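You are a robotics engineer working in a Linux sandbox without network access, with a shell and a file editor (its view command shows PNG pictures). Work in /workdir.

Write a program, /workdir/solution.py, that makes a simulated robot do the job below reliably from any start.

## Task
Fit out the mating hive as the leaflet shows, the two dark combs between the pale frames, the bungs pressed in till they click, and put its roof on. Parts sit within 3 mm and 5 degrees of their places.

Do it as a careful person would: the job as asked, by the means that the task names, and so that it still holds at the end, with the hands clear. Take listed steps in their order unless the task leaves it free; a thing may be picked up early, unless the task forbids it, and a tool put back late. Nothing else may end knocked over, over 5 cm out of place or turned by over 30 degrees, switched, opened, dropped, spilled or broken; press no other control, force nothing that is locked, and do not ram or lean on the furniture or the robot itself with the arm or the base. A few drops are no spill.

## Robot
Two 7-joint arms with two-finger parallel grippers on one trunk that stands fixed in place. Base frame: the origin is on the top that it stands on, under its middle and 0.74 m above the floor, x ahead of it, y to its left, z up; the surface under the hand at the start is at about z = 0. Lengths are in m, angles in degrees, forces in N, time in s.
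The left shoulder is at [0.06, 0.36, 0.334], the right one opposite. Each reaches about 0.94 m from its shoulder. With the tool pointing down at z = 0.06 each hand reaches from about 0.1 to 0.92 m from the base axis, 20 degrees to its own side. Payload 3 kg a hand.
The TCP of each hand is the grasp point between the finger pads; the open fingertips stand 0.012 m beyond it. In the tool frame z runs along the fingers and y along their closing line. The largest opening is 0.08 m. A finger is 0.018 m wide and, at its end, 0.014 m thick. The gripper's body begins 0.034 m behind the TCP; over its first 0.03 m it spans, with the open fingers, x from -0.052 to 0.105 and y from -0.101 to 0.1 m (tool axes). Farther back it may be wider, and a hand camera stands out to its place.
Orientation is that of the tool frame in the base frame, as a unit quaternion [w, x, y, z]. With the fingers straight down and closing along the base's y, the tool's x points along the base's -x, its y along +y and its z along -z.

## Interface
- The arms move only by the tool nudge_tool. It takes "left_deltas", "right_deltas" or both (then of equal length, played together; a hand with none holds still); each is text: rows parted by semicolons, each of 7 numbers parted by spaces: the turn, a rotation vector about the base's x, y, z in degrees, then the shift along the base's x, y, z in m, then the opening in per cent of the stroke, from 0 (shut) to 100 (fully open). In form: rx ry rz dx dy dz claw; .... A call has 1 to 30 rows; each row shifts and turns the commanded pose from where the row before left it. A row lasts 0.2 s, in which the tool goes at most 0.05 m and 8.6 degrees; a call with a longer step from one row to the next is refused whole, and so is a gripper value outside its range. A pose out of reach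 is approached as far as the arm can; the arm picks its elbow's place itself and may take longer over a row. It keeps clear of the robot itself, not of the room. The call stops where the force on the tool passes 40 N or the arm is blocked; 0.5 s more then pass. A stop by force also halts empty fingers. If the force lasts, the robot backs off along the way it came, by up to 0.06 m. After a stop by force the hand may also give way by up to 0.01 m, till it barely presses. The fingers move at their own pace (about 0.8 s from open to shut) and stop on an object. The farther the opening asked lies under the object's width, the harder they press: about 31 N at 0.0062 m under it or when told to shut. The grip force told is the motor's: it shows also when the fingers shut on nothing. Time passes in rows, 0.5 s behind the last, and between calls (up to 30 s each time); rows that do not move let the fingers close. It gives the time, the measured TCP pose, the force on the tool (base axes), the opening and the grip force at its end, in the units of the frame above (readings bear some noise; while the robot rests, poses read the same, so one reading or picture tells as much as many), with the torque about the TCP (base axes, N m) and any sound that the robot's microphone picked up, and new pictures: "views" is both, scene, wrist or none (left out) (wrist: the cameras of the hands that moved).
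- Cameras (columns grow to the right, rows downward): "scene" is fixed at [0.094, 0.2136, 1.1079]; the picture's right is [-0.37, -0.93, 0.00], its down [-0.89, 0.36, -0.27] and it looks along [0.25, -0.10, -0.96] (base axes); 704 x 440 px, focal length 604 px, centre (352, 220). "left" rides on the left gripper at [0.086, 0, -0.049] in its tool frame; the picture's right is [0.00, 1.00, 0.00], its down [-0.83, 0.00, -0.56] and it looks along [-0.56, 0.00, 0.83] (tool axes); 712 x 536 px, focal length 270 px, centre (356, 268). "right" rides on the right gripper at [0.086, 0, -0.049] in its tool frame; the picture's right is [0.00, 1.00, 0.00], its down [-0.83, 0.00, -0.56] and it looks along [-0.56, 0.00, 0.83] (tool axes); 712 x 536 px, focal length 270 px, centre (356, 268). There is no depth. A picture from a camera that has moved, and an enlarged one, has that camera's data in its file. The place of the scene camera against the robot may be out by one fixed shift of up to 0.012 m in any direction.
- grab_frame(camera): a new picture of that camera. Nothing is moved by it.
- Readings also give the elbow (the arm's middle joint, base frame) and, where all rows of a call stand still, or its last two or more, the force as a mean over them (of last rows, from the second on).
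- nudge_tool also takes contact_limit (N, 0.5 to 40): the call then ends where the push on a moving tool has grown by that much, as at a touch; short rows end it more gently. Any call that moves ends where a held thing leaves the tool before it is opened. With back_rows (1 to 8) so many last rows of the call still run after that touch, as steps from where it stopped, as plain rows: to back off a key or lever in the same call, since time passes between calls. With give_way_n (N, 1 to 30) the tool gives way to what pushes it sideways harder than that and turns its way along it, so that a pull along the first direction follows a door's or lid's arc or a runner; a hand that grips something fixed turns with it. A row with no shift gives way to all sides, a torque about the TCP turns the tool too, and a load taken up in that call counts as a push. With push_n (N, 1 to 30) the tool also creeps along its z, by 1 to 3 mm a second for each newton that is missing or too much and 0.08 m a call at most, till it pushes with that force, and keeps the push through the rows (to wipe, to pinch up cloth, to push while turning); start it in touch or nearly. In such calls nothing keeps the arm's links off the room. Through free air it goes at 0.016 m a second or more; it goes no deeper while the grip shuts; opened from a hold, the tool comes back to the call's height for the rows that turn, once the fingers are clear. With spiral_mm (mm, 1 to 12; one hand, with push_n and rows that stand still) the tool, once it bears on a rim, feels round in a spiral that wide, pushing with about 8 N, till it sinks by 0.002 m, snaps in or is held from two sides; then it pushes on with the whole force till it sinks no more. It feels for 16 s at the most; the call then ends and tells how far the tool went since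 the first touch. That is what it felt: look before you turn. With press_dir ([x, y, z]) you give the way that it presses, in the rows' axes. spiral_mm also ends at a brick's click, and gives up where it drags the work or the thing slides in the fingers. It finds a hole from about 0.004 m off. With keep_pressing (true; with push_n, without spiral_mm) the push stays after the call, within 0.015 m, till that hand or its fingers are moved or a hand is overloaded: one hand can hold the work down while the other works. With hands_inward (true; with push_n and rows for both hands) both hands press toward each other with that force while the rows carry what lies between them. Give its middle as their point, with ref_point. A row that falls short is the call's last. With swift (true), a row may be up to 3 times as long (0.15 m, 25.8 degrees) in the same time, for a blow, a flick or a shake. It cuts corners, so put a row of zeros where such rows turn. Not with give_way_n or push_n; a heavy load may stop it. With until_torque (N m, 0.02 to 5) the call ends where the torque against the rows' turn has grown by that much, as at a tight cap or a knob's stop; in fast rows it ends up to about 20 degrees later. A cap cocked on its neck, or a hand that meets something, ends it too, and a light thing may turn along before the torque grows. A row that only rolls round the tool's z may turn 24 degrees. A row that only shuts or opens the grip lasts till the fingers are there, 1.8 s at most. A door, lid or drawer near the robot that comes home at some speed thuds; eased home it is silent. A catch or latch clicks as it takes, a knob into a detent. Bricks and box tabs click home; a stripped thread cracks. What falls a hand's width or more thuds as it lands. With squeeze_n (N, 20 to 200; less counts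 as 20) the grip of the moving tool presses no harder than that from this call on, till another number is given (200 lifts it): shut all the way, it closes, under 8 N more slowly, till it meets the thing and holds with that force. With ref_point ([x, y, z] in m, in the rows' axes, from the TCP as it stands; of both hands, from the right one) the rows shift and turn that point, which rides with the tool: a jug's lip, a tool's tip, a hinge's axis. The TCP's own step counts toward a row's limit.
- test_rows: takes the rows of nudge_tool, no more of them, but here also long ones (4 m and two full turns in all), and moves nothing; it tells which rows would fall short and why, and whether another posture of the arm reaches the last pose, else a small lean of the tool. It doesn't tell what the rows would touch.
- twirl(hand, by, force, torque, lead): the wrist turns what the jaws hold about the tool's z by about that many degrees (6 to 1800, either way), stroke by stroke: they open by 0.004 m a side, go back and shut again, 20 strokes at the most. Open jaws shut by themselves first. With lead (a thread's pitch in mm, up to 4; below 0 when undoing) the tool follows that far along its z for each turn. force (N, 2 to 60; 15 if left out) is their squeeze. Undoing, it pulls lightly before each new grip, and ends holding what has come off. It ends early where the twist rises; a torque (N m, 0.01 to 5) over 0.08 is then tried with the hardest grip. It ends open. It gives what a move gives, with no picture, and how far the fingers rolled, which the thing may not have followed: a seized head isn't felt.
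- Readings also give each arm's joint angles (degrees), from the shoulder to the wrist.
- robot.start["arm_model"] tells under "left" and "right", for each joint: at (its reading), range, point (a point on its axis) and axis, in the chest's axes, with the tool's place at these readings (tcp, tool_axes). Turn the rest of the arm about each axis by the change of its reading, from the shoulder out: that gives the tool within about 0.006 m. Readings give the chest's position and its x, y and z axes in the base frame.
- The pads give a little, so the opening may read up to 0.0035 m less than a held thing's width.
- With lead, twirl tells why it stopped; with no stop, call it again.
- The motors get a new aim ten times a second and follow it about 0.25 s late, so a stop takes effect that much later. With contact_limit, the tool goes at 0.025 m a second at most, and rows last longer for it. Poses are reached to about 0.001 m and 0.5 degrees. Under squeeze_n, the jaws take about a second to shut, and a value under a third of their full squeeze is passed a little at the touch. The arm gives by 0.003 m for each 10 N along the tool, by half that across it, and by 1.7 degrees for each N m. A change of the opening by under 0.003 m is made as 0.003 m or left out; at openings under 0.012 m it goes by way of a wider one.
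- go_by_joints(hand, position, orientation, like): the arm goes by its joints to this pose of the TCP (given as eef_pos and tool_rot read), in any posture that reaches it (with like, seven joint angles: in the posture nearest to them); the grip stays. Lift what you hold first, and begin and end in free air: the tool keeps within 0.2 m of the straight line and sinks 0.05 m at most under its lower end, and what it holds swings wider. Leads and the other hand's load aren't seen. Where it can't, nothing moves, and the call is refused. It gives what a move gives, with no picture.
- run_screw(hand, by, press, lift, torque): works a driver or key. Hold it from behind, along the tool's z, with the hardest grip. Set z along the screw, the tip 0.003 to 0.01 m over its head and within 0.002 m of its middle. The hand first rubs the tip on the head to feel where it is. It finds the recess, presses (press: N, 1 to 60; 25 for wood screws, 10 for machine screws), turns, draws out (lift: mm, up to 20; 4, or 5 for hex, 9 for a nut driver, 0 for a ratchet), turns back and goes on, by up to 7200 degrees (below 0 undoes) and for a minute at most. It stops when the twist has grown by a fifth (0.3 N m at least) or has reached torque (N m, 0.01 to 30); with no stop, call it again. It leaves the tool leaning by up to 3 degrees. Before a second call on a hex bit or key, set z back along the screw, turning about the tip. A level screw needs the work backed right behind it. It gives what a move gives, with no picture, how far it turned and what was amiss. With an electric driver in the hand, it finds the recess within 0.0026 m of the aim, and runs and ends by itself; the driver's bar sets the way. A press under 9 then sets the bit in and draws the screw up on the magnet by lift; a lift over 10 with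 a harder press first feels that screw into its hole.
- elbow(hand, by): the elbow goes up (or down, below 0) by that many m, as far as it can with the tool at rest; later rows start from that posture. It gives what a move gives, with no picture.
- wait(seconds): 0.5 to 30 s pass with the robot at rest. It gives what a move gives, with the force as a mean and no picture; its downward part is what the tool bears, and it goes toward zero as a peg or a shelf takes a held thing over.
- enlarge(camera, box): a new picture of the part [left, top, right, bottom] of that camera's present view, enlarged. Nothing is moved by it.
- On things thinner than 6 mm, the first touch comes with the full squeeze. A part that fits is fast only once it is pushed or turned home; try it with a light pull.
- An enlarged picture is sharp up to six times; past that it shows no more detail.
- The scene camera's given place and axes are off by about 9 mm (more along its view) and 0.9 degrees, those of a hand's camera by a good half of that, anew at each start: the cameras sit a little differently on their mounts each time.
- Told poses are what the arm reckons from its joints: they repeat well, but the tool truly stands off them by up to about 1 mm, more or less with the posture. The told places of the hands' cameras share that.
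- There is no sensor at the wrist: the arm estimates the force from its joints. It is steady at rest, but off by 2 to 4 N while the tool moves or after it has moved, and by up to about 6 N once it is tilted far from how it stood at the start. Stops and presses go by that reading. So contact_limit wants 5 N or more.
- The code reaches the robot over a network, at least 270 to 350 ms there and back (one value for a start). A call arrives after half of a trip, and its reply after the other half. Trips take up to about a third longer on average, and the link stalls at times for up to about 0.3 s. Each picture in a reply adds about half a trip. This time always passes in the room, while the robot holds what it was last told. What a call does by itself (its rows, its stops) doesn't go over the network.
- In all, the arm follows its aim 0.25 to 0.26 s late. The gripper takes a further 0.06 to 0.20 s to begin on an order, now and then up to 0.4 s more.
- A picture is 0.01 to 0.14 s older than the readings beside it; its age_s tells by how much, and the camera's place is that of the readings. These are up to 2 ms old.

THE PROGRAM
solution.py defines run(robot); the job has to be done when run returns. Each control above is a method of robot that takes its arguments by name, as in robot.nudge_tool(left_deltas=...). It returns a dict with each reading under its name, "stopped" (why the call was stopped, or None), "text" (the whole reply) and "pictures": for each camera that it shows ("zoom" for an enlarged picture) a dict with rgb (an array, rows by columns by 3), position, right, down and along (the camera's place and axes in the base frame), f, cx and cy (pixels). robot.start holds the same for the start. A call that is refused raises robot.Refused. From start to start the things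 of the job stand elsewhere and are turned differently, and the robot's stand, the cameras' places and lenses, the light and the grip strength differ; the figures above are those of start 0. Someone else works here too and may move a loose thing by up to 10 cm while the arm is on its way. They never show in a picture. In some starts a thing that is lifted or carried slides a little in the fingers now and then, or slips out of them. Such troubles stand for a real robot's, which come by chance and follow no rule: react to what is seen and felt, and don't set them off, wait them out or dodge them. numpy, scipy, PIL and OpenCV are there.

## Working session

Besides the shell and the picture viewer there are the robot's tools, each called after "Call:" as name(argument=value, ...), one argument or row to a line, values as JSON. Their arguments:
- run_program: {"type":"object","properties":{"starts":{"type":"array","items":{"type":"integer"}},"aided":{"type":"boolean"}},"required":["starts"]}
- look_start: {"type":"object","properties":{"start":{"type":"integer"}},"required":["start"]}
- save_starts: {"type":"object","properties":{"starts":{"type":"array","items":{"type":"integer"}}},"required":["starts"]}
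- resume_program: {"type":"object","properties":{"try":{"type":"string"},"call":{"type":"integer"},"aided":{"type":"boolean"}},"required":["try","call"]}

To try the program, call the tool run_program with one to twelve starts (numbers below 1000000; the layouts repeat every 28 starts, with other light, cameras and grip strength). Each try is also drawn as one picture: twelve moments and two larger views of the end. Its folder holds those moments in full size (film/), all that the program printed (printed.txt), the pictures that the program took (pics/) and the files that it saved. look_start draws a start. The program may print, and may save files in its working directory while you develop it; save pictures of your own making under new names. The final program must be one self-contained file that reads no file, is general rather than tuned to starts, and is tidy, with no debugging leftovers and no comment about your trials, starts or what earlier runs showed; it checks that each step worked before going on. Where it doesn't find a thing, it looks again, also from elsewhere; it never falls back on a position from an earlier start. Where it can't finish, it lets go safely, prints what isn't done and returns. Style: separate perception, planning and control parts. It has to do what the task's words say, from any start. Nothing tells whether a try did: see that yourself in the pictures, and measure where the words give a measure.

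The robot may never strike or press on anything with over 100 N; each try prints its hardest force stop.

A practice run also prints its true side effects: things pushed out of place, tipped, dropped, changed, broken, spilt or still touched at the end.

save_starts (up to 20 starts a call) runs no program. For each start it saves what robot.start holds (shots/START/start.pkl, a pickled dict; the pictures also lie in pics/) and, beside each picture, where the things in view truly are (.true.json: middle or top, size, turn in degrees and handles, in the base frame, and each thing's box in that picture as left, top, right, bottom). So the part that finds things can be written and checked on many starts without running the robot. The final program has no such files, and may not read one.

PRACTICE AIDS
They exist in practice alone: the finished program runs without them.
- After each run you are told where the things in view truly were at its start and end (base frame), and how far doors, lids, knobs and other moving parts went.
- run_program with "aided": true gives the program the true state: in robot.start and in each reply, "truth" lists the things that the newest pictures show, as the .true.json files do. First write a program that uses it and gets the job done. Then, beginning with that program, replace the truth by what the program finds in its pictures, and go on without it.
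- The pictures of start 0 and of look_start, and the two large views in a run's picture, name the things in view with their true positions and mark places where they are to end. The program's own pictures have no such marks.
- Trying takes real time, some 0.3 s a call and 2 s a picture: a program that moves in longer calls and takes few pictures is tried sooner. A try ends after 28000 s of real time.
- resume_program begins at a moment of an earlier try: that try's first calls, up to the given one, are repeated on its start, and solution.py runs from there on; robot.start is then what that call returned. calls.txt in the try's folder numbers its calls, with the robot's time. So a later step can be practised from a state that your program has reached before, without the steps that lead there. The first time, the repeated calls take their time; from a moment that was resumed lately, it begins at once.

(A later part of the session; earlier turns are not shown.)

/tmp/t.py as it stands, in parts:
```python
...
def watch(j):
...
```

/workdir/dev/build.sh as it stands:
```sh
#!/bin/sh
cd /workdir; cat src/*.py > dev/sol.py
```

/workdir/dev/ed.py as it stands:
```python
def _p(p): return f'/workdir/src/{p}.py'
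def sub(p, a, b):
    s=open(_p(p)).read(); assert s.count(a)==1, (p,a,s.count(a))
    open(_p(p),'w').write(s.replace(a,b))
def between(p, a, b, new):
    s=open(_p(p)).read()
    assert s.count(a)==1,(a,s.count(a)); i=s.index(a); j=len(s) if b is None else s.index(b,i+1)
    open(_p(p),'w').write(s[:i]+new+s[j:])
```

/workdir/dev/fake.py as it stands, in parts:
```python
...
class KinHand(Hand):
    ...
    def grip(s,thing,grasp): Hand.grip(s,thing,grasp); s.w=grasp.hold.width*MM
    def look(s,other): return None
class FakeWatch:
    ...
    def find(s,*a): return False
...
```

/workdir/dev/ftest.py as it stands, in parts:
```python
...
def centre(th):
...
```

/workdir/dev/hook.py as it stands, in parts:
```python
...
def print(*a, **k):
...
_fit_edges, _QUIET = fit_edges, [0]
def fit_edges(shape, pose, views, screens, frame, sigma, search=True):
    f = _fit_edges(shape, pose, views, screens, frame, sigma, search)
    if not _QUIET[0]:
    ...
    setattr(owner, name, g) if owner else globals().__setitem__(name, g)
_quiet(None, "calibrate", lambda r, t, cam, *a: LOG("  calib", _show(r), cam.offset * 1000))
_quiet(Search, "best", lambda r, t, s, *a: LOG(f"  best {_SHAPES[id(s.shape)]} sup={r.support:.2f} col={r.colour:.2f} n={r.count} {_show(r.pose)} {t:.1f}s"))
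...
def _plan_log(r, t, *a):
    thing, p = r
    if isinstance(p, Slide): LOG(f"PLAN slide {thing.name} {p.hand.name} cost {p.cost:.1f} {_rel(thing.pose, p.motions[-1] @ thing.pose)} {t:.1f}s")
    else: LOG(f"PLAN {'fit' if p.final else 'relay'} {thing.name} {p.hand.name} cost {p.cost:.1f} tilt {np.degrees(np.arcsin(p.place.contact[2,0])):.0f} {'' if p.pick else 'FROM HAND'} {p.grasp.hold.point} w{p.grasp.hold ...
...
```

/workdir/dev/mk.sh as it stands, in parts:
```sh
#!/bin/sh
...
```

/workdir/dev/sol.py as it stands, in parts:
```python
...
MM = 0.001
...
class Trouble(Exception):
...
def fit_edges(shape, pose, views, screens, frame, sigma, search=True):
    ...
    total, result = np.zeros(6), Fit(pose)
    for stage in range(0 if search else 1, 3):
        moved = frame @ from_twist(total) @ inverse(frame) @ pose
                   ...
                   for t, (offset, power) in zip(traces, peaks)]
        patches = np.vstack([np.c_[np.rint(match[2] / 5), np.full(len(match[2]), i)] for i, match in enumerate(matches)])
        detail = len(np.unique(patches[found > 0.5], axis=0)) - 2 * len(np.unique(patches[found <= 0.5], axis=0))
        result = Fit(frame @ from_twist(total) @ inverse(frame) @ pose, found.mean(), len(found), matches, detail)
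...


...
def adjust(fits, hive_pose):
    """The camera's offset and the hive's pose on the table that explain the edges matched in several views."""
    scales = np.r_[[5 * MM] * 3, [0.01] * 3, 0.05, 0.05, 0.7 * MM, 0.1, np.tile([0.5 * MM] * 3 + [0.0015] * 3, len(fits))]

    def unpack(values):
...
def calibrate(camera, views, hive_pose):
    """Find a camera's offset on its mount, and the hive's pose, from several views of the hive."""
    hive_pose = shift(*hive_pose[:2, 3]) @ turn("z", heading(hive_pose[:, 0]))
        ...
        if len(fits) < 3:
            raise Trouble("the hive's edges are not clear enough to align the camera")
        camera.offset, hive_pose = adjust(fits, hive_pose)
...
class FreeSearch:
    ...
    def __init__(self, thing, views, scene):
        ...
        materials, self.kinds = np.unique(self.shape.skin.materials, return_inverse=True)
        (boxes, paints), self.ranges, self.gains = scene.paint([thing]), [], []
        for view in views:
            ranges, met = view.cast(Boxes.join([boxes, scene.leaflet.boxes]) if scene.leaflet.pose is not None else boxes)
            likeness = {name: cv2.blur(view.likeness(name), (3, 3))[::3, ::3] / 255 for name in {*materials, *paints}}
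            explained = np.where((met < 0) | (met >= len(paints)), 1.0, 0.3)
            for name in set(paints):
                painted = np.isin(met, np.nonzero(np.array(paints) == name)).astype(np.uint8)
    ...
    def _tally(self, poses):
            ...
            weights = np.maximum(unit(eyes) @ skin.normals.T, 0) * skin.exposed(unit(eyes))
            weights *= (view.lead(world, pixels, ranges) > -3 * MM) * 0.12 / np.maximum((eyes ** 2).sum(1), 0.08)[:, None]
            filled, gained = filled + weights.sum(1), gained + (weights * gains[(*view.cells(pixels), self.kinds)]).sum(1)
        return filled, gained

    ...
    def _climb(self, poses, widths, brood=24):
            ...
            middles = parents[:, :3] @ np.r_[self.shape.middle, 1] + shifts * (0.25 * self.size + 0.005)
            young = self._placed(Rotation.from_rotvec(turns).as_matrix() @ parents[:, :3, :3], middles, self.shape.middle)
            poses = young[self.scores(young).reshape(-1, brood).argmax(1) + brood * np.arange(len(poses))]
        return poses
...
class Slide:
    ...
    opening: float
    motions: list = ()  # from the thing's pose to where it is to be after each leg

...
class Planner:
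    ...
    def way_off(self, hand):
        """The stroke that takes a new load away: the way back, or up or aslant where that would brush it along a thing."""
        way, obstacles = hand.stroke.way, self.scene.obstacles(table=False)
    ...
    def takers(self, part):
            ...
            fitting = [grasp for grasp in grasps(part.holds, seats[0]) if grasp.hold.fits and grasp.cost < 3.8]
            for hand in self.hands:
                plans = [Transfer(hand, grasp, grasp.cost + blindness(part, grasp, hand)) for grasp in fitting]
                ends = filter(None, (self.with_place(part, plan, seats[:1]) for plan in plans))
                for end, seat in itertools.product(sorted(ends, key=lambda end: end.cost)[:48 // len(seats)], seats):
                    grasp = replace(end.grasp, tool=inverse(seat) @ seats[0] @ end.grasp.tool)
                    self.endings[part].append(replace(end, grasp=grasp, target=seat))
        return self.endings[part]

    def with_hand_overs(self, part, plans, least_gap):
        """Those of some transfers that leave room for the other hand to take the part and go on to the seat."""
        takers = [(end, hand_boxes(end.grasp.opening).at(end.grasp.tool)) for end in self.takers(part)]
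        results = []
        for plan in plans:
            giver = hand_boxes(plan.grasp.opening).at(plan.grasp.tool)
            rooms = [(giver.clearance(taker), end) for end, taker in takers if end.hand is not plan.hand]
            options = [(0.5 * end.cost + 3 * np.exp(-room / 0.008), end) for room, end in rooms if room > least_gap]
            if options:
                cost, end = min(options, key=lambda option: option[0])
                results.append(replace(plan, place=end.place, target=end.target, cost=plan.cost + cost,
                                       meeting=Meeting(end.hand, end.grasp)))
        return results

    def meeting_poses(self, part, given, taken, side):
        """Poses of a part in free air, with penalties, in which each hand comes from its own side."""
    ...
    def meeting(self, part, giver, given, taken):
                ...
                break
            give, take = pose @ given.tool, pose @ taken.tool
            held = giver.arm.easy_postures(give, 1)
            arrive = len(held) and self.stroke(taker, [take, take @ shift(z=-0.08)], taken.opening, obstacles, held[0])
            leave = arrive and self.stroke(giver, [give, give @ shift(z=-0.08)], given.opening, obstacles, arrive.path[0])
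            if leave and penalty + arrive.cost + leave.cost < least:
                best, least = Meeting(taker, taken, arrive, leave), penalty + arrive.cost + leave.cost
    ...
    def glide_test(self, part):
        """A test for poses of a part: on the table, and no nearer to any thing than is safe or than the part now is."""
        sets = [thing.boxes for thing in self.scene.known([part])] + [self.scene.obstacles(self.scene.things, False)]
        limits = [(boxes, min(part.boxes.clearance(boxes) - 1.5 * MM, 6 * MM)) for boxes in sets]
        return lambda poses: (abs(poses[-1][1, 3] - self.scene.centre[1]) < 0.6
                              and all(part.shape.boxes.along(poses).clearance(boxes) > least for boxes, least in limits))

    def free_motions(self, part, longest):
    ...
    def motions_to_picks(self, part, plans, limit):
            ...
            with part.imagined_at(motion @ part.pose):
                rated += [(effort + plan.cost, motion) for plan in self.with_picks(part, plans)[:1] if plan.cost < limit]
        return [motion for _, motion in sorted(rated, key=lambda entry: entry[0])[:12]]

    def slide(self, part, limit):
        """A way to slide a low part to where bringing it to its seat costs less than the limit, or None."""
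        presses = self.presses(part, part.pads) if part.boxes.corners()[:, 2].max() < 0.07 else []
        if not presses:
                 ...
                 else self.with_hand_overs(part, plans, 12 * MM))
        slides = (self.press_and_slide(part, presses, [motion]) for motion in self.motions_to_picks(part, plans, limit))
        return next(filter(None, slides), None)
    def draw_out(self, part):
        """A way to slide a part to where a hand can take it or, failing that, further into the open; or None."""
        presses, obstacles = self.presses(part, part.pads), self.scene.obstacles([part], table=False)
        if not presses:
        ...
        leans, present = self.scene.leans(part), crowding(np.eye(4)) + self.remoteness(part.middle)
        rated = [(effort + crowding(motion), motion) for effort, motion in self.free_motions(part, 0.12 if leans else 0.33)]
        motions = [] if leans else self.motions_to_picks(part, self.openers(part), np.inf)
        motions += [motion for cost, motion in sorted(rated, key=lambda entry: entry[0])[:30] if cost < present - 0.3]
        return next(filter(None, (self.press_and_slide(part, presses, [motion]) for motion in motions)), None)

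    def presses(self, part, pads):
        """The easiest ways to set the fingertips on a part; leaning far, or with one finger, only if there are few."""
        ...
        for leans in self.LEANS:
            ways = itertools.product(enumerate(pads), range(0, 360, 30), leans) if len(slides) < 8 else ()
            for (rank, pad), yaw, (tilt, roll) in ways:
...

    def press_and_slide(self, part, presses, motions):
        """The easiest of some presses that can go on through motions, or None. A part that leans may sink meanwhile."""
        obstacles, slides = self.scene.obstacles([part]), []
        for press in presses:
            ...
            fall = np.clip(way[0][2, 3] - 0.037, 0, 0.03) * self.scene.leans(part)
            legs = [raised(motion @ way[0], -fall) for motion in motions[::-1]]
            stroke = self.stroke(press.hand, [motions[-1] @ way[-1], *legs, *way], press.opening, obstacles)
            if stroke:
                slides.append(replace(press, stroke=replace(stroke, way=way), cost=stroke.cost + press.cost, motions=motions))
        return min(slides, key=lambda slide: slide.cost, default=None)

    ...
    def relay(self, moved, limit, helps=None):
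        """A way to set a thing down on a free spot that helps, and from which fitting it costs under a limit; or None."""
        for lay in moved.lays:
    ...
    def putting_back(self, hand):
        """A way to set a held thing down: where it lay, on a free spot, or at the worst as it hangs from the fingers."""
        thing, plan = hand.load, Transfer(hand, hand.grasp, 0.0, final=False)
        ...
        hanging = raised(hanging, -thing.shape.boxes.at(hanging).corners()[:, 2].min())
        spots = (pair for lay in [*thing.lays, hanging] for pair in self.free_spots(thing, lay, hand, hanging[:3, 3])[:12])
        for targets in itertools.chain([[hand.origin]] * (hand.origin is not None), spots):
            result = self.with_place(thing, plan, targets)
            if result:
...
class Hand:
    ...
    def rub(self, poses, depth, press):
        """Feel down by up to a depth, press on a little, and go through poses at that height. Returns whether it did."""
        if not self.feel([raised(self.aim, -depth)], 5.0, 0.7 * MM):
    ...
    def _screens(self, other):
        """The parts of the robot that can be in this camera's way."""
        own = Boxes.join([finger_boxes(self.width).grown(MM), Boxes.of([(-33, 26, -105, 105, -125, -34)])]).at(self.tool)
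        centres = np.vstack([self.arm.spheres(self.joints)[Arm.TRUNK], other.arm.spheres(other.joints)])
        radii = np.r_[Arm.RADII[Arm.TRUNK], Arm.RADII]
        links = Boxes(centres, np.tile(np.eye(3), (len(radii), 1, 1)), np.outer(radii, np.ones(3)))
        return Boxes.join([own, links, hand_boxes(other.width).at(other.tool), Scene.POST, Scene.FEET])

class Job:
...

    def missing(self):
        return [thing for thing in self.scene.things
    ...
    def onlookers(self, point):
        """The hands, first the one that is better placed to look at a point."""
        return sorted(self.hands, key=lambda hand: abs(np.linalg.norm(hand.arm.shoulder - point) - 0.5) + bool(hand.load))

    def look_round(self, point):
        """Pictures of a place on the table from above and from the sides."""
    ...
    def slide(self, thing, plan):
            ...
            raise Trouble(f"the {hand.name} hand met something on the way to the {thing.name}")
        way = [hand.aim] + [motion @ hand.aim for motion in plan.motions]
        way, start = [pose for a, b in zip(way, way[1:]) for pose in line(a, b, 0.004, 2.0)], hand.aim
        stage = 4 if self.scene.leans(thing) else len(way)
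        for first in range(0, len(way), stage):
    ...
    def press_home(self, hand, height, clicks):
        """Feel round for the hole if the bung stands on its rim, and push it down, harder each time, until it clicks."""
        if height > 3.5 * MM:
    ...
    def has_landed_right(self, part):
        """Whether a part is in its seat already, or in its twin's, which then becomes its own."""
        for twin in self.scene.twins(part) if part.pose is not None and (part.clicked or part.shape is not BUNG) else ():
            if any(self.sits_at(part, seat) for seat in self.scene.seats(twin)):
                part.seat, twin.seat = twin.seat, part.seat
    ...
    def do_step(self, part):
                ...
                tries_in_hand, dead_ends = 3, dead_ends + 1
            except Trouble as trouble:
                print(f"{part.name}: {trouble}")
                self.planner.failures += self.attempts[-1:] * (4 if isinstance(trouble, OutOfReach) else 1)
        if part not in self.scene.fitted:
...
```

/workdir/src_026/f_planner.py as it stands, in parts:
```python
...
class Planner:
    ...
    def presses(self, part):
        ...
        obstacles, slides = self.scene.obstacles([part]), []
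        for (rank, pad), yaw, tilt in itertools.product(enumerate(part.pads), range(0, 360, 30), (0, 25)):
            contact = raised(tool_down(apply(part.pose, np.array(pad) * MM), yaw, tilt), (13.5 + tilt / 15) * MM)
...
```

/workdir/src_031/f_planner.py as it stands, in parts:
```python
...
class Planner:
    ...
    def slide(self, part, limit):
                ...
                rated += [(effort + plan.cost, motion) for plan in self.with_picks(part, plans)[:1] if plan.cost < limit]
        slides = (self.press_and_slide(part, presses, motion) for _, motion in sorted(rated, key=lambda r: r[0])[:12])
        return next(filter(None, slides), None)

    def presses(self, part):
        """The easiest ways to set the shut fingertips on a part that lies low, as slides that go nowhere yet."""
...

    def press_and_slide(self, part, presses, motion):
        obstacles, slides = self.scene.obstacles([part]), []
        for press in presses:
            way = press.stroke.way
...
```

```bash
cd /workdir; cat > /tmp/e2.py <<'E'
from ed import *
sub('c_vision', "frame, sigma, search=True):", "frame, sigma):")
sub('c_vision', "for stage in range(0 if search else 1, 3):", "for stage in range(3):")
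sub('c_vision', """        patches = np.vstack([np.c_[np.rint(match[2] / 5), np.full(len(match[2]), i)] for i, match in enumerate(matches)])
""", """        patches = np.vstack([np.c_[np.rint(pixels / 5), np.full(len(pixels), index)]
                             for index, (_, _, pixels, _, _) in enumerate(matches)])
""")
sub('c_vision', """    scales = np.r_[[5 * MM] * 3, [0.01] * 3, 0.05, 0.05, 0.7 * MM, 0.1, np.tile([0.5 * MM] * 3 + [0.0015] * 3, len(fits))]
""", """    scales = np.r_[[5 * MM] * 3, [0.01] * 3,  # the camera on its mount
                   0.05, 0.05, 0.7 * MM, 0.1,  # the hive's place and heading
                   np.tile([0.5 * MM] * 3 + [0.0015] * 3, len(fits))]  # the arm's error in each view
""")
sub('d_detect', """        (boxes, paints), self.ranges, self.gains = scene.paint([thing]), [], []
        for view in views:
            ranges, met = view.cast(Boxes.join([boxes, scene.leaflet.boxes]) if scene.leaflet.pose is not None else boxes)
""", """        (boxes, paints), self.ranges, self.gains = scene.paint([thing]), [], []
        if scene.leaflet.pose is not None:
            boxes = Boxes.join([boxes, scene.leaflet.boxes])
        for view in views:
            ranges, met = view.cast(boxes)
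""")
sub('d_detect', """            weights *= (view.lead(world, pixels, ranges) > -3 * MM) * 0.12 / np.maximum((eyes ** 2).sum(1), 0.08)[:, None]
            filled, gained = filled + weights.sum(1), gained + (weights * gains[(*view.cells(pixels), self.kinds)]).sum(1)
""", """            nearness = 0.12 / np.maximum((eyes ** 2).sum(1, keepdims=True), 0.08)
            weights *= (view.lead(world, pixels, ranges) > -3 * MM) * nearness
            filled = filled + weights.sum(1)
            gained = gained + (weights * gains[(*view.cells(pixels), self.kinds)]).sum(1)
""")
sub('d_detect', """            young = self._placed(Rotation.from_rotvec(turns).as_matrix() @ parents[:, :3, :3], middles, self.shape.middle)
""", """            rotations = Rotation.from_rotvec(turns).as_matrix() @ parents[:, :3, :3]
            young = self._placed(rotations, middles, self.shape.middle)
""")
sub('f_planner', '''"""The stroke that takes a new load away: the way back, or up or aslant where that would brush it along a thing."""''',
 '''"""The stroke that takes a new load away: the way back, or up or aslant if that would brush against a thing."""''')
sub('f_planner', """            give, take = pose @ given.tool, pose @ taken.tool
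            held = giver.arm.easy_postures(give, 1)
            arrive = len(held) and self.stroke(taker, [take, take @ shift(z=-0.08)], taken.opening, obstacles, held[0])
            leave = arrive and self.stroke(giver, [give, give @ shift(z=-0.08)], given.opening, obstacles, arrive.path[0])
""", """            give, take = ([pose @ grasp.tool, pose @ grasp.tool @ shift(z=-0.08)] for grasp in (given, taken))
            held = giver.arm.easy_postures(give[0], 1)
            arrive = len(held) and self.stroke(taker, take, taken.opening, obstacles, held[0])
            leave = arrive and self.stroke(giver, give, given.opening, obstacles, arrive.path[0])
""")
sub('f_planner', """        sets = [thing.boxes for thing in self.scene.known([part])] + [self.scene.obstacles(self.scene.things, False)]
        limits = [(boxes, min(part.boxes.clearance(boxes) - 1.5 * MM, 6 * MM)) for boxes in sets]
        return lambda poses: (abs(poses[-1][1, 3] - self.scene.centre[1]) < 0.6
                              and all(part.shape.boxes.along(poses).clearance(boxes) > least for boxes, least in limits))
""", """        fixtures = self.scene.obstacles(self.scene.things, table=False)
        limits = [(boxes, min(part.boxes.clearance(boxes) - 1.5 * MM, 6 * MM))
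                  for boxes in [thing.boxes for thing in self.scene.known([part])] + [fixtures]]

        def clear(poses):
            swept, on_table = part.shape.boxes.along(poses), abs(poses[-1][1, 3] - self.scene.centre[1]) < 0.6
            return on_table and all(swept.clearance(boxes) > least for boxes, least in limits)

        return clear
""")
sub('f_planner', """                rated += [(effort + plan.cost, motion) for plan in self.with_picks(part, plans)[:1] if plan.cost < limit]
""", """                picks = self.with_picks(part, plans)
            rated += [(effort + picks[0].cost, motion)] if picks and picks[0].cost < limit else []
""")
sub('f_planner', """        rated = [(effort + crowding(motion), motion) for effort, motion in self.free_motions(part, 0.12 if leans else 0.33)]
""", """        free = self.free_motions(part, 0.12 if leans else 0.33)
        rated = [(effort + crowding(motion), motion) for effort, motion in free]
""")
sub('f_planner', """    def press_and_slide(self, part, presses, motions):
        \"\"\"The easiest of some presses that can go on through motions, or None. A part that leans may sink meanwhile.\"\"\"
""", """    def press_and_slide(self, part, presses, motion):
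        \"\"\"The easiest of some presses that can go on with a motion, or None. A part that leans may sink meanwhile.\"\"\"
""")
sub('f_planner', """            legs = [raised(motion @ way[0], -fall) for motion in motions[::-1]]
            stroke = self.stroke(press.hand, [motions[-1] @ way[-1], *legs, *way], press.opening, obstacles)
            if stroke:
                slides.append(replace(press, stroke=replace(stroke, way=way), cost=stroke.cost + press.cost, motions=motions))
""", """            whole = [motion @ way[-1], raised(motion @ way[0], -fall), *way]
            stroke = self.stroke(press.hand, whole, press.opening, obstacles)
            if stroke:
                cost = stroke.cost + press.cost
                slides.append(replace(press, stroke=replace(stroke, way=way), cost=cost, motion=motion))
""")
sub('f_planner', "slides = (self.press_and_slide(part, presses, [motion]) for", "slides = (self.press_and_slide(part, presses, motion) for")
sub('f_planner', "(self.press_and_slide(part, presses, [motion]) for motion in motions)", "(self.press_and_slide(part, presses, motion) for motion in motions)")
sub('f_planner', "    motions: list = ()  # from the thing's pose to where it is to be after each leg", "    motion: np.ndarray = None  # from the thing's pose to where it is to be")
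sub('f_planner', "presses = self.presses(part, part.pads) if", "presses = self.presses(part) if")
sub('f_planner', "self.presses(part, part.pads), self", "self.presses(part), self")
sub('f_planner', "def presses(self, part, pads):", "def presses(self, part):")
sub('f_planner', "itertools.product(enumerate(pads), range", "itertools.product(enumerate(part.pads), range")
sub('h_job', """        way = [hand.aim] + [motion @ hand.aim for motion in plan.motions]
        way, start = [pose for a, b in zip(way, way[1:]) for pose in line(a, b, 0.004, 2.0)], hand.aim
""", """        start, way = hand.aim, line(hand.aim, plan.motion @ hand.aim, 0.004)
""")
sub('f_planner', '''"""A way to set a thing down on a free spot that helps, and from which fitting it costs under a limit; or None."""''',
 '''"""A way to set a thing on a free spot that helps, and from which fitting it costs under a limit; or None."""''')
sub('f_planner', '''"""A way to set a held thing down: where it lay, on a free spot, or at the worst as it hangs from the fingers."""''',
 '''"""A way to set a held thing down: where it lay, on a free spot, or at worst as it hangs from the fingers."""''')
sub('f_planner', """        spots = (pair for lay in [*thing.lays, hanging] for pair in self.free_spots(thing, lay, hand, hanging[:3, 3])[:12])
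""", """        spots = (pair for lay in [*thing.lays, hanging]
                 for pair in self.free_spots(thing, lay, hand, hanging[:3, 3])[:12])
""")
sub('g_control', '''"""Feel down by up to a depth, press on a little, and go through poses at that height. Returns whether it did."""''',
 '''"""Feel down by up to a depth, press on a little, and go through poses at that height. Returns if it did."""''')
sub('g_control', """        own = Boxes.join([finger_boxes(self.width).grown(MM), Boxes.of([(-33, 26, -105, 105, -125, -34)])]).at(self.tool)
""", """        own = Boxes.join([finger_boxes(self.width).grown(MM), Boxes.of([(-33, 26, -105, 105, -125, -34)])])
""")
sub('g_control', "return Boxes.join([own, links,", "return Boxes.join([own.at(self.tool), links,")
sub('h_job', """        return sorted(self.hands, key=lambda hand: abs(np.linalg.norm(hand.arm.shoulder - point) - 0.5) + bool(hand.load))
""", """        return sorted(self.hands,
                      key=lambda hand: abs(np.linalg.norm(hand.arm.shoulder - point) - 0.5) + bool(hand.load))
""")
sub('h_job', '''"""Feel round for the hole if the bung stands on its rim, and push it down, harder each time, until it clicks."""''',
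 '''"""Feel round for the hole if the bung stands on its rim, and push, harder each time, until it clicks."""''')
sub('h_job', """        for twin in self.scene.twins(part) if part.pose is not None and (part.clicked or part.shape is not BUNG) else ():
""", """        if part.pose is None or part.shape is BUNG and not part.clicked:
            return False
        for twin in self.scene.twins(part):
""")
between('h_job', "        for hand in self.hands:\n            self.make_way(hand)\n            middle = apply", "    def missing(self):", '''        for hand in self.hands:
            views += self.align_camera(hand, [view for view in views if view.camera is hand.camera])
        for thing in self.missing():
            self.watch.find(thing, views)

    def align_camera(self, hand, earlier):
        """Look at the hive from round about, from more sides if need be, to align a camera. Returns the new views."""
        self.make_way(hand)
        hive, views = self.scene.hive, []
        middle = apply(hive.pose, [0, 0, 0.08])
        toward = heading(middle - hand.arm.shoulder)
        for swings in ((-70, 0, 70), (-35, 35, 110)):
            for swing, pitches in zip(swings, ((15, 25, 5), (30, 40, 20), (20, 10, 30))):
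                yaws = toward + swing * hand.side + np.array([0, -20, 20])
                views += self.look_at(hand, middle, yaws, pitches, (0.34, 0.42, 0.5))
            views += self.look_at(hand, middle + [0.22, 0.15 * hand.side, -0.08])
            pose = calibrate(hand.camera, earlier + views, hive.pose)
            if pose is not None:
                hive.pose = pose
                return views
        raise Trouble(f"the hive's edges are not clear enough to align the {hand.name} camera")

''')
sub('c_vision', '''            raise Trouble("the hive's edges are not clear enough to align the camera")''', "            return None")
sub('c_vision', '''"""Find a camera's offset on its mount, and the hive's pose, from several views of the hive."""''',
 '''"""Find a camera's offset on its mount from several views of the hive. Returns the hive's pose, or None."""''')
E
dev/py /tmp/e2.py; sed -i 's/def fit_edges(shape, pose, views, screens, frame, sigma, search=True):/def fit_edges(shape, pose, views, screens, frame, sigma):/; s/_fit_edges(shape, pose, views, screens, frame, sigma, search)/_fit_edges(shape, pose, views, screens, frame, sigma)/; s/p.motions\[-1\]/p.motion/; s/LOG("  calib", _show(r), cam/LOG("  calib", r is not None and _show(r), cam/' dev/hook.py; grep -n "motions\|search=" dev/fake.py dev/case.py dev/hook.py; awk 'length>120{print FILENAME":"FNR": "$0}' src/*.py; sh dev/build.sh; cat dev/fake.py | head -80
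```

```text
dev/case.py:19:    if isinstance(p,Slide): return f"slide {thing.name} {p.hand.name} cost {p.cost:.1f} by {((apply(p.motions[-1],thing.middle)-thing.middle)*1000).round()} turn {rotation_between(np.eye(4),p.motions[-1])[2]:.0f}"
# kinematic dry run of the whole job on the truth: finds route / planning troubles
from plan import *
import sol, io, contextlib
class FakeLink:
    def __init__(s): s.reply=dict(START); s.clicks=0
class KinHand(Hand):
    def __init__(s,link,name,rng):
        s.q=np.array(START[name+'_joint angles']); s.w=.08; s.rng=rng; s.link=link; s.name=name
        s.arm=Arm(START['arm_model'][name],np.array(START['chest position'])); s.moves=0
        s.side=np.sign(s.arm.shoulder[1]); s.camera=Camera(); s.mount=inverse(toolpose(START,name))@camera_pose(START['pictures'][name])
        s.aim,s.opening=s.tool,.08; s.load=s.grasp=s.origin=s.stroke=None
    tool=property(lambda s:s.arm.tool(s.q)); joints=property(lambda s:s.q); width=property(lambda s:s.w); holds_on=property(lambda s:True)
    def go(s,posture,tool=None):
        s.q=posture if tool is None else s.arm.follow(posture[None],[tool]*3)[0,-1]; s.aim=s.tool; s.moves+=1
    def play(s,poses,**o):
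        s.q=s.arm.follow(s.q[None],poses)[0,-1]; s.aim=poses[-1]; s.w=s.opening
        if (s.q<s.arm.limits[:,0]-1).any() or (s.q>s.arm.limits[:,1]+1).any(): print('LIMIT',s.name,s.q.round())
        if o.get('contact_limit')==5.0: s.q=s.arm.follow(s.q[None],[raised(s.aim,.006)])[0,-1]; s.aim=s.tool; return 'touch'
        if o.get('contact_limit')==24.0: s.link.clicks+=1
        if o.get('contact_limit')==6.0 and s.load:
            low=s.load.shape.boxes.at(s.load_pose).corners()[:,2].min()
            if low<-.002: s.q=s.arm.follow(s.q[None],[raised(s.aim,.003)])[0,-1]; s.aim=s.tool; return 'touch'
    def grip(s,thing,grasp): Hand.grip(s,thing,grasp); s.w=grasp.hold.width*MM
    def look(s,other): return None
class FakeWatch:
    def follow(s,*a): return True
    def notice_changes(s,*a): return []
    def steady_pose(s,thing,*a): return thing.pose
    def free_pose(s,shape,guesses,*a): return guesses[0]
    def offered_pose(s,shape,guess,view): return guess
    def find(s,*a): return False
def make_job(sc,seed=0):
    rng=np.random.default_rng(seed); j=Job.__new__(Job); j.link=FakeLink(); j.scene=sc; j.attempts=[]
    j.hands=[KinHand(j.link,h,rng) for h in HANDS]; j.planner=Planner(sc,j.hands); j.watch=FakeWatch(); j.survey=lambda:None
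    for h in j.hands: h.go(j.planner.rest(h))
    return j
def one(a):
    s,seed=a; rng=np.random.default_rng(seed); sc=full_scene(s); sc.centre=sc.centre*[1,1,0]
    if s==16: sc.gate.pose=shift(.469,-.018,.012)@turn('z',-13+90)@turn('y',90)@shift(.01,0,-.05)
    if sc.leaflet.pose is None: sc.leaflet.pose=shift(*sc.centre)@shift(.313,0,0)@turn("y",33)
    for t in sc.things: t.pose=shift(*rng.normal(0,.0007,2))@t.pose@turn('z',rng.normal(0,.2))
    j=make_job(sc,seed); out=io.StringIO(); t0=time.time(); j.sits_right=lambda *a:True
    with contextlib.redirect_stdout(out): j.run()
    return f"{s} {time.time()-t0:.0f}s go={sum(h.moves for h in j.hands)} "+out.getvalue().replace('The hive is fitted out.','OK').replace('\n',' | ')[:600]
if __name__=='__main__':
    from multiprocessing import Pool
    seed=int(sys.argv[1])
    for r in Pool(2).imap(one,[(s,seed) for s in list(map(int,sys.argv[2:])) or range(28)]): print(r,flush=True)
```

```bash
cd /workdir; cat > /tmp/e3.py <<'E'
from ed import *
sub('h_job', """        except Trouble as trouble:
            print(f"Stopped: {trouble}.")
""", """        except Exception as trouble:  # whatever it is, the hands are to end empty and clear
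            print(f"Stopped: {trouble!r}")
""")
E
dev/py /tmp/e3.py; sed -i 's/p.motions\[-1\]/p.motion/g' dev/case.py; sh dev/build.sh; time timeout 570 dev/py fake.py 11
```

```text
0 61s go=46 OK | 
1 51s go=39 OK | 
2 41s go=45 OK | 
3 41s go=41 OK | 
4 88s go=47 OK | 
5 78s go=50 OK | 
6 49s go=42 OK | 
7 61s go=43 OK | 
8 54s go=45 OK | 
9 65s go=49 OK | 
10 52s go=47 OK | 
11 49s go=45 OK | 
12 30s go=38 OK | 
13 51s go=42 OK | 
14 78s go=50 OK | 
15 47s go=45 OK | 
16 79s go=44 OK | 
17 36s go=42 OK | 
18 48s go=45 OK | 
real	9m30.009s
user	0m0.007s
sys	0m0.006s
```

```bash
cd /workdir; pkill -f fake.py; time timeout 570 dev/py fake.py 11 19 20 21 22 23 24 25 26 27; sh dev/mk.sh; rm -rf src_038; cp -r src src_038
```

```text
19 63s go=44 OK | 
20 45s go=45 OK | 
21 36s go=45 OK | 
22 64s go=51 OK | 
23 48s go=40 OK | 
24 38s go=46 OK | 
25 27s go=38 OK | 
26 56s go=42 OK | 
27 47s go=48 OK | 
real	3m34.686s
user	7m0.188s
sys	0m0.839s
```

Call:
run_program(
  starts=[224,225,228,229,230,231,232,233,234,235],
)

```text
start 224: the program ran to its end; ended at 738 s after 364 calls; force stops 1, the hardest at 42 N; side effects: none; picture: runs/038_start224/film.png
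truly, at the start (base frame, m): foundation frame middle [0.495, 0.434, 0.058], turned -87.0 degrees; comb frame middle [0.499, 0.354, 0.058], turned -87.0 degrees; comb frame middle [0.501, 0.314, 0.058], turned -87.0 degrees; foundation frame middle [0.497, 0.394, 0.058], turned -87.0 degrees; queen excluder middle [0.504, 0.274, 0.064], turned -87.0 degrees; entrance gate middle [0.601, 0.08, 0.004], turned 1.0 degrees; syrup feeder middle [0.507, 0.04, 0.053], turned 175.0 degrees; crown board middle [0.188, -0.143, 0.013], turned 7.0 degrees; hive roof middle [0.524, -0.201, 0.032], turned -91.0 degrees; cork bung middle [0.352, 0.324, 0.012], turned 99.0 degrees; cork bung middle [0.364, 0.47, 0.012], turned -153.0 degrees; leaflet middle [0.734, 0.1, 0.133], turned -90.0 degrees; mating hive middle [0.307, 0.1, 0.069], turned -90.0 degrees; frame rack middle [0.5, 0.334, 0.014], turned -87.0 degrees
truly, at the end (base frame, m): foundation frame middle [0.325, 0.191, 0.074], turned -90.0 degrees; entrance gate middle [0.23, 0.1, 0.062], turned -90.0 degrees; syrup feeder middle [0.325, 0.021, 0.065], turned 90.0 degrees; crown board middle [0.326, 0.099, 0.138], turned 90.0 degrees; hive roof middle [0.326, 0.099, 0.153], turned -90.0 degrees; cork bung middle [0.326, 0.024, 0.138], turned 142.0 degrees
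The hive is fitted out.

start 225: the program ran to its end; ended at 729 s after 356 calls; force stops 1, the hardest at 42 N; side effects: none; picture: runs/038_start225/film.png
truly, at the start (base frame, m): foundation frame middle [0.479, 0.619, 0.058], turned -74.0 degrees; comb frame middle [0.502, 0.542, 0.058], turned -74.0 degrees; comb frame middle [0.513, 0.503, 0.058], turned -74.0 degrees; foundation frame middle [0.49, 0.58, 0.058], turned -74.0 degrees; queen excluder middle [0.524, 0.465, 0.064], turned -74.0 degrees; entrance gate middle [0.509, 0.287, 0.004], turned 102.0 degrees; syrup feeder middle [0.321, 0.399, 0.053], turned -88.0 degrees; crown board middle [0.203, -0.086, 0.013], turned -69.0 degrees; hive roof middle [0.511, -0.089, 0.032], turned -97.0 degrees; cork bung middle [0.279, 0.493, 0.012], turned -20.0 degrees; cork bung middle [0.268, 0.596, 0.012], turned -8.0 degrees; leaflet middle [0.737, 0.214, 0.133], turned -90.0 degrees; mating hive middle [0.308, 0.2, 0.069], turned -90.0 degrees; frame rack middle [0.507, 0.523, 0.014], turned -74.0 degrees
truly, at the end (base frame, m): comb frame middle [0.326, 0.255, 0.074], turned -90.0 degrees; foundation frame middle [0.326, 0.29, 0.074], turned -90.0 degrees; entrance gate middle [0.231, 0.199, 0.062], turned -90.0 degrees; crown board middle [0.327, 0.199, 0.138], turned -90.0 degrees; hive roof middle [0.326, 0.199, 0.153], turned -90.0 degrees; cork bung middle [0.327, 0.124, 0.138], turned -79.0 degrees; cork bung middle [0.327, 0.274, 0.138], turned -65.0 degrees; frame rack middle [0.507, 0.522, 0.014], turned -74.0 degrees
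The hive is fitted out.

start 228: the program ran to its end; ended at 437 s after 143 calls; force stops 0; side effects: none; picture: runs/038_start228/film.png
truly, at the start (base frame, m): foundation frame middle [0.457, 0.271, 0.058], turned -92.0 degrees; comb frame middle [0.454, 0.191, 0.058], turned -92.0 degrees; comb frame middle [0.453, 0.151, 0.058], turned -92.0 degrees; foundation frame middle [0.456, 0.231, 0.058], turned -92.0 degrees; queen excluder middle [0.451, 0.111, 0.064], turned -92.0 degrees; entrance gate middle [0.577, -0.062, 0.004], turned -17.0 degrees; syrup feeder middle [0.345, 0.403, 0.053], turned 102.0 degrees; crown board middle [0.241, -0.388, 0.013], turned 114.0 degrees; hive roof middle [0.513, -0.411, 0.032], turned -95.0 degrees; cork bung middle [0.269, 0.139, 0.012], turned -81.0 degrees; cork bung middle [0.296, 0.252, 0.012], turned -92.0 degrees; mating hive middle [0.308, -0.1, 0.069], turned -90.0 degrees; leaflet middle [0.734, -0.1, 0.133], turned -90.0 degrees; frame rack middle [0.453, 0.171, 0.014], turned -92.0 degrees
truly, at the end (base frame, m): foundation frame middle [0.457, 0.271, 0.058], turned -92.0 degrees; comb frame middle [0.454, 0.191, 0.058], turned -92.0 degrees; comb frame middle [0.453, 0.151, 0.058], turned -92.0 degrees; foundation frame middle [0.456, 0.231, 0.058], turned -92.0 degrees; queen excluder middle [0.529, -0.138, 0.003], turned 179.0 degrees; syrup feeder middle [0.345, 0.403, 0.053], turned 102.0 degrees; crown board middle [0.241, -0.388, 0.013], turned 114.0 degrees; hive roof middle [0.513, -0.412, 0.032], turned -95.0 degrees; cork bung middle [0.269, 0.139, 0.012], turned -81.0 degrees; cork bung middle [0.296, 0.252, 0.012], turned -92.0 degrees
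excluder: the excluder slipped out of the left hand
excluder: there is no way to take the excluder to its seat
excluder: there is no way to take the excluder to its seat
excluder: there is no way to take the excluder to its seat
Stopped: Trouble('the excluder could not be fitted')
Not done: excluder, feeder, first comb, second comb, first pale frame, second pale frame, crown board, first bung, second bung, roof.

start 229: the program ran to its end; ended at 849 s after 385 calls; force stops 0; side effects: none; picture: runs/038_start229/film.png
truly, at the start (base frame, m): foundation frame middle [0.466, 0.316, 0.058], turned -101.0 degrees; comb frame middle [0.45, 0.238, 0.058], turned -101.0 degrees; comb frame middle [0.443, 0.198, 0.058], turned -101.0 degrees; foundation frame middle [0.458, 0.277, 0.058], turned -101.0 degrees; queen excluder middle [0.435, 0.159, 0.064], turned -101.0 degrees; entrance gate middle [0.49, -0.002, 0.004], turned -168.0 degrees; syrup feeder middle [0.11, 0.121, 0.053], turned 156.0 degrees; crown board middle [0.232, -0.41, 0.013], turned -108.0 degrees; hive roof middle [0.463, -0.205, 0.032], turned -90.0 degrees; cork bung middle [0.219, 0.235, 0.012], turned 18.0 degrees; cork bung middle [0.282, 0.231, 0.012], turned -95.0 degrees; leaflet middle [0.674, -0.098, 0.133], turned -89.0 degrees; frame rack middle [0.446, 0.218, 0.014], turned -101.0 degrees; mating hive middle [0.258, -0.1, 0.069], turned -90.0 degrees
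truly, at the end (base frame, m): entrance gate middle [0.18, -0.102, 0.062], turned -90.0 degrees; hive roof middle [0.276, -0.103, 0.153], turned -90.0 degrees; frame rack middle [0.446, 0.218, 0.014], turned -101.0 degrees
The hive is fitted out.

start 230: the program ran to its end; ended at 748 s after 347 calls; force stops 0; side effects: none; picture: runs/038_start230/film.png
truly, at the start (base frame, m): foundation frame middle [0.494, 0.15, 0.058], turned -90.0 degrees; comb frame middle [0.494, 0.07, 0.058], turned -90.0 degrees; comb frame middle [0.494, 0.03, 0.058], turned -90.0 degrees; foundation frame middle [0.494, 0.11, 0.058], turned -90.0 degrees; queen excluder middle [0.495, -0.01, 0.064], turned -90.0 degrees; entrance gate middle [0.595, -0.252, 0.004], turned 4.0 degrees; syrup feeder middle [0.259, 0.037, 0.053], turned 0.0 degrees; crown board middle [0.229, -0.552, 0.013], turned -33.0 degrees; hive roof middle [0.501, -0.517, 0.032], turned -85.0 degrees; cork bung middle [0.359, 0.098, 0.012], turned 160.0 degrees; leaflet middle [0.734, -0.2, 0.133], turned -90.0 degrees; frame rack middle [0.494, 0.05, 0.014], turned -90.0 degrees; mating hive middle [0.308, -0.2, 0.069], turned -90.0 degrees
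truly, at the end (base frame, m): foundation frame middle [0.325, -0.109, 0.074], turned 90.0 degrees; foundation frame middle [0.325, -0.217, 0.074], turned 90.0 degrees; entrance gate middle [0.231, -0.201, 0.062], turned -90.0 degrees; syrup feeder middle [0.326, -0.28, 0.065], turned 90.0 degrees; crown board middle [0.326, -0.2, 0.138], turned 90.0 degrees; hive roof middle [0.327, -0.202, 0.153], turned 90.0 degrees; cork bung middle [0.326, -0.275, 0.138], turned -172.0 degrees
second bung: the second bung is not where it was
The hive is fitted out.

start 231: the program ran to its end; ended at 844 s after 375 calls; force stops 1, the hardest at 40 N; side effects: none; picture: runs/038_start231/film.png
truly, at the start (base frame, m): foundation frame middle [0.495, 0.179, 0.058], turned -95.0 degrees; comb frame middle [0.488, 0.099, 0.058], turned -95.0 degrees; comb frame middle [0.484, 0.059, 0.058], turned -95.0 degrees; foundation frame middle [0.492, 0.139, 0.058], turned -95.0 degrees; queen excluder middle [0.48, 0.019, 0.064], turned -95.0 degrees; entrance gate middle [0.254, 0.01, 0.004], turned -116.0 degrees; syrup feeder middle [0.503, -0.265, 0.053], turned 130.0 degrees; crown board middle [0.197, -0.514, 0.013], turned 10.0 degrees; hive roof middle [0.518, -0.55, 0.032], turned -87.0 degrees; cork bung middle [0.279, 0.127, 0.012], turned -50.0 degrees; cork bung middle [0.368, 0.215, 0.012], turned -89.0 degrees; frame rack middle [0.486, 0.079, 0.014], turned -95.0 degrees; leaflet middle [0.726, -0.161, 0.133], turned -91.0 degrees; mating hive middle [0.308, -0.2, 0.069], turned -90.0 degrees
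truly, at the end (base frame, m): foundation frame middle [0.331, -0.109, 0.074], turned 89.0 degrees; comb frame middle [0.33, -0.145, 0.074], turned 89.0 degrees; entrance gate middle [0.234, -0.199, 0.062], turned -91.0 degrees; crown board middle [0.33, -0.202, 0.138], turned 89.0 degrees; hive roof middle [0.329, -0.201, 0.153], turned 89.0 degrees; cork bung middle [0.328, -0.276, 0.138], turned -10.0 degrees; cork bung middle [0.331, -0.127, 0.138], turned -57.0 degrees
crown board: the crown board is not where it was
crown board: the crown board is not where it was
The hive is fitted out.

start 232: the program ran to its end; ended at 857 s after 398 calls; force stops 0; side effects: none; picture: runs/038_start232/film.png
truly, at the start (base frame, m): foundation frame middle [0.557, 0.517, 0.058], turned -117.0 degrees; comb frame middle [0.52, 0.446, 0.058], turned -117.0 degrees; comb frame middle [0.502, 0.41, 0.058], turned -117.0 degrees; foundation frame middle [0.539, 0.481, 0.058], turned -117.0 degrees; queen excluder middle [0.484, 0.374, 0.064], turned -117.0 degrees; entrance gate middle [0.505, -0.007, 0.004], turned 174.0 degrees; syrup feeder middle [0.246, 0.315, 0.053], turned -95.0 degrees; crown board middle [0.207, -0.16, 0.013], turned -11.0 degrees; hive roof middle [0.514, -0.23, 0.032], turned -96.0 degrees; cork bung middle [0.24, 0.419, 0.012], turned -75.0 degrees; cork bung middle [0.302, 0.405, 0.012], turned -125.0 degrees; leaflet middle [0.734, 0.1, 0.133], turned -90.0 degrees; mating hive middle [0.308, 0.1, 0.069], turned -90.0 degrees; frame rack middle [0.511, 0.428, 0.014], turned -117.0 degrees
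truly, at the end (base frame, m): hive roof middle [0.325, 0.099, 0.153], turned -90.0 degrees; cork bung middle [0.327, 0.174, 0.138], turned 127.0 degrees; frame rack middle [0.511, 0.428, 0.014], turned -117.0 degrees
second bung: the second bung is not where it was
second bung: the second bung is not where it was
The hive is fitted out.

start 233: the program ran to its end; ended at 945 s after 433 calls; force stops 0; side effects: none; picture: runs/038_start233/film.png
truly, at the start (base frame, m): foundation frame middle [0.461, 0.16, 0.058], turned -81.0 degrees; comb frame middle [0.474, 0.081, 0.058], turned -81.0 degrees; comb frame middle [0.48, 0.041, 0.058], turned -81.0 degrees; foundation frame middle [0.467, 0.12, 0.058], turned -81.0 degrees; queen excluder middle [0.486, 0.002, 0.064], turned -81.0 degrees; entrance gate middle [0.552, -0.29, 0.004], turned 1.0 degrees; syrup feeder middle [0.437, -0.241, 0.053], turned -156.0 degrees; crown board middle [0.194, -0.519, 0.013], turned 12.0 degrees; hive roof middle [0.469, -0.553, 0.032], turned -95.0 degrees; cork bung middle [0.335, -0.024, 0.012], turned -97.0 degrees; cork bung middle [0.254, 0.058, 0.012], turned -32.0 degrees; frame rack middle [0.477, 0.061, 0.014], turned -81.0 degrees; leaflet middle [0.684, -0.25, 0.133], turned -90.0 degrees; mating hive middle [0.258, -0.25, 0.069], turned -90.0 degrees
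truly, at the end (base frame, m): comb frame middle [0.277, -0.195, 0.074], turned 90.0 degrees; foundation frame middle [0.277, -0.16, 0.074], turned 90.0 degrees; entrance gate middle [0.182, -0.252, 0.062], turned -90.0 degrees; crown board middle [0.277, -0.252, 0.138], turned 90.0 degrees; hive roof middle [0.276, -0.252, 0.153], turned 90.0 degrees; cork bung middle [0.277, -0.327, 0.138], turned -2.0 degrees; cork bung middle [0.277, -0.177, 0.138], turned -70.0 degrees
crown board: the crown board slipped out of the right hand
The hive is fitted out.

start 234: the program ran to its end; ended at 807 s after 371 calls; force stops 0; side effects: none; picture: runs/038_start234/film.png
truly, at the start (base frame, m): foundation frame middle [0.446, 0.168, 0.058], turned -74.0 degrees; comb frame middle [0.468, 0.091, 0.058], turned -74.0 degrees; comb frame middle [0.478, 0.052, 0.058], turned -74.0 degrees; foundation frame middle [0.457, 0.129, 0.058], turned -74.0 degrees; queen excluder middle [0.489, 0.014, 0.064], turned -74.0 degrees; entrance gate middle [0.194, -0.01, 0.004], turned 167.0 degrees; syrup feeder middle [0.421, -0.251, 0.053], turned 172.0 degrees; crown board middle [0.243, -0.543, 0.013], turned -79.0 degrees; hive roof middle [0.469, -0.534, 0.032], turned -87.0 degrees; cork bung middle [0.346, 0.021, 0.012], turned -90.0 degrees; cork bung middle [0.275, 0.028, 0.012], turned -74.0 degrees; leaflet middle [0.684, -0.25, 0.133], turned -90.0 degrees; mating hive middle [0.258, -0.25, 0.069], turned -90.0 degrees; frame rack middle [0.473, 0.071, 0.014], turned -74.0 degrees
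truly, at the end (base frame, m): comb frame middle [0.276, -0.195, 0.074], turned -90.0 degrees; foundation frame middle [0.276, -0.159, 0.074], turned -90.0 degrees; entrance gate middle [0.182, -0.252, 0.062], turned -90.0 degrees; crown board middle [0.278, -0.252, 0.138], turned 90.0 degrees; hive roof middle [0.276, -0.252, 0.153], turned 90.0 degrees; cork bung middle [0.278, -0.327, 0.138], turned -30.0 degrees; cork bung middle [0.277, -0.177, 0.138], turned -76.0 degrees
first comb: the first comb slipped out of the left hand
The hive is fitted out.

start 235: the program ran to its end; ended at 444 s after 116 calls; force stops 0; side effects: mh gate on the floor; picture: runs/038_start235/film.png
truly, at the start (base frame, m): foundation frame middle [0.487, 0.52, 0.058], turned -78.0 degrees; comb frame middle [0.504, 0.442, 0.058], turned -78.0 degrees; comb frame middle [0.512, 0.403, 0.058], turned -78.0 degrees; foundation frame middle [0.496, 0.481, 0.058], turned -78.0 degrees; queen excluder middle [0.521, 0.364, 0.064], turned -78.0 degrees; entrance gate middle [0.27, 0.493, 0.004], turned -145.0 degrees; syrup feeder middle [0.273, 0.316, 0.053], turned -91.0 degrees; crown board middle [0.174, -0.146, 0.013], turned 171.0 degrees; hive roof middle [0.524, 0.012, 0.032], turned -90.0 degrees; cork bung middle [0.366, 0.417, 0.012], turned -87.0 degrees; cork bung middle [0.371, 0.51, 0.012], turned 122.0 degrees; leaflet middle [0.737, 0.132, 0.133], turned -90.0 degrees; mating hive middle [0.308, 0.1, 0.069], turned -90.0 degrees; frame rack middle [0.508, 0.422, 0.014], turned -78.0 degrees
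truly, at the end (base frame, m): foundation frame middle [0.487, 0.52, 0.058], turned -78.0 degrees; comb frame middle [0.504, 0.442, 0.058], turned -78.0 degrees; comb frame middle [0.512, 0.403, 0.058], turned -78.0 degrees; foundation frame middle [0.496, 0.481, 0.058], turned -78.0 degrees; queen excluder middle [0.521, 0.364, 0.064], turned -78.0 degrees; syrup feeder middle [0.273, 0.316, 0.053], turned -91.0 degrees; crown board middle [0.174, -0.146, 0.013], turned 171.0 degrees; hive roof middle [0.524, 0.012, 0.032], turned -90.0 degrees; cork bung middle [0.366, 0.417, 0.012], turned -87.0 degrees; cork bung middle [0.371, 0.51, 0.012], turned 122.0 degrees; frame rack middle [0.508, 0.422, 0.014], turned -78.0 degrees
gate: the gate slipped out of the right hand
gate: there is no way to take the gate to its seat
gate: there is no way to take the gate to its seat
gate: there is no way to take the gate to its seat
Stopped: Trouble('the gate could not be fitted')
Not done: gate, excluder, feeder, first comb, second comb, first pale frame, second pale frame, crown board, first bung, second bung, roof.
```

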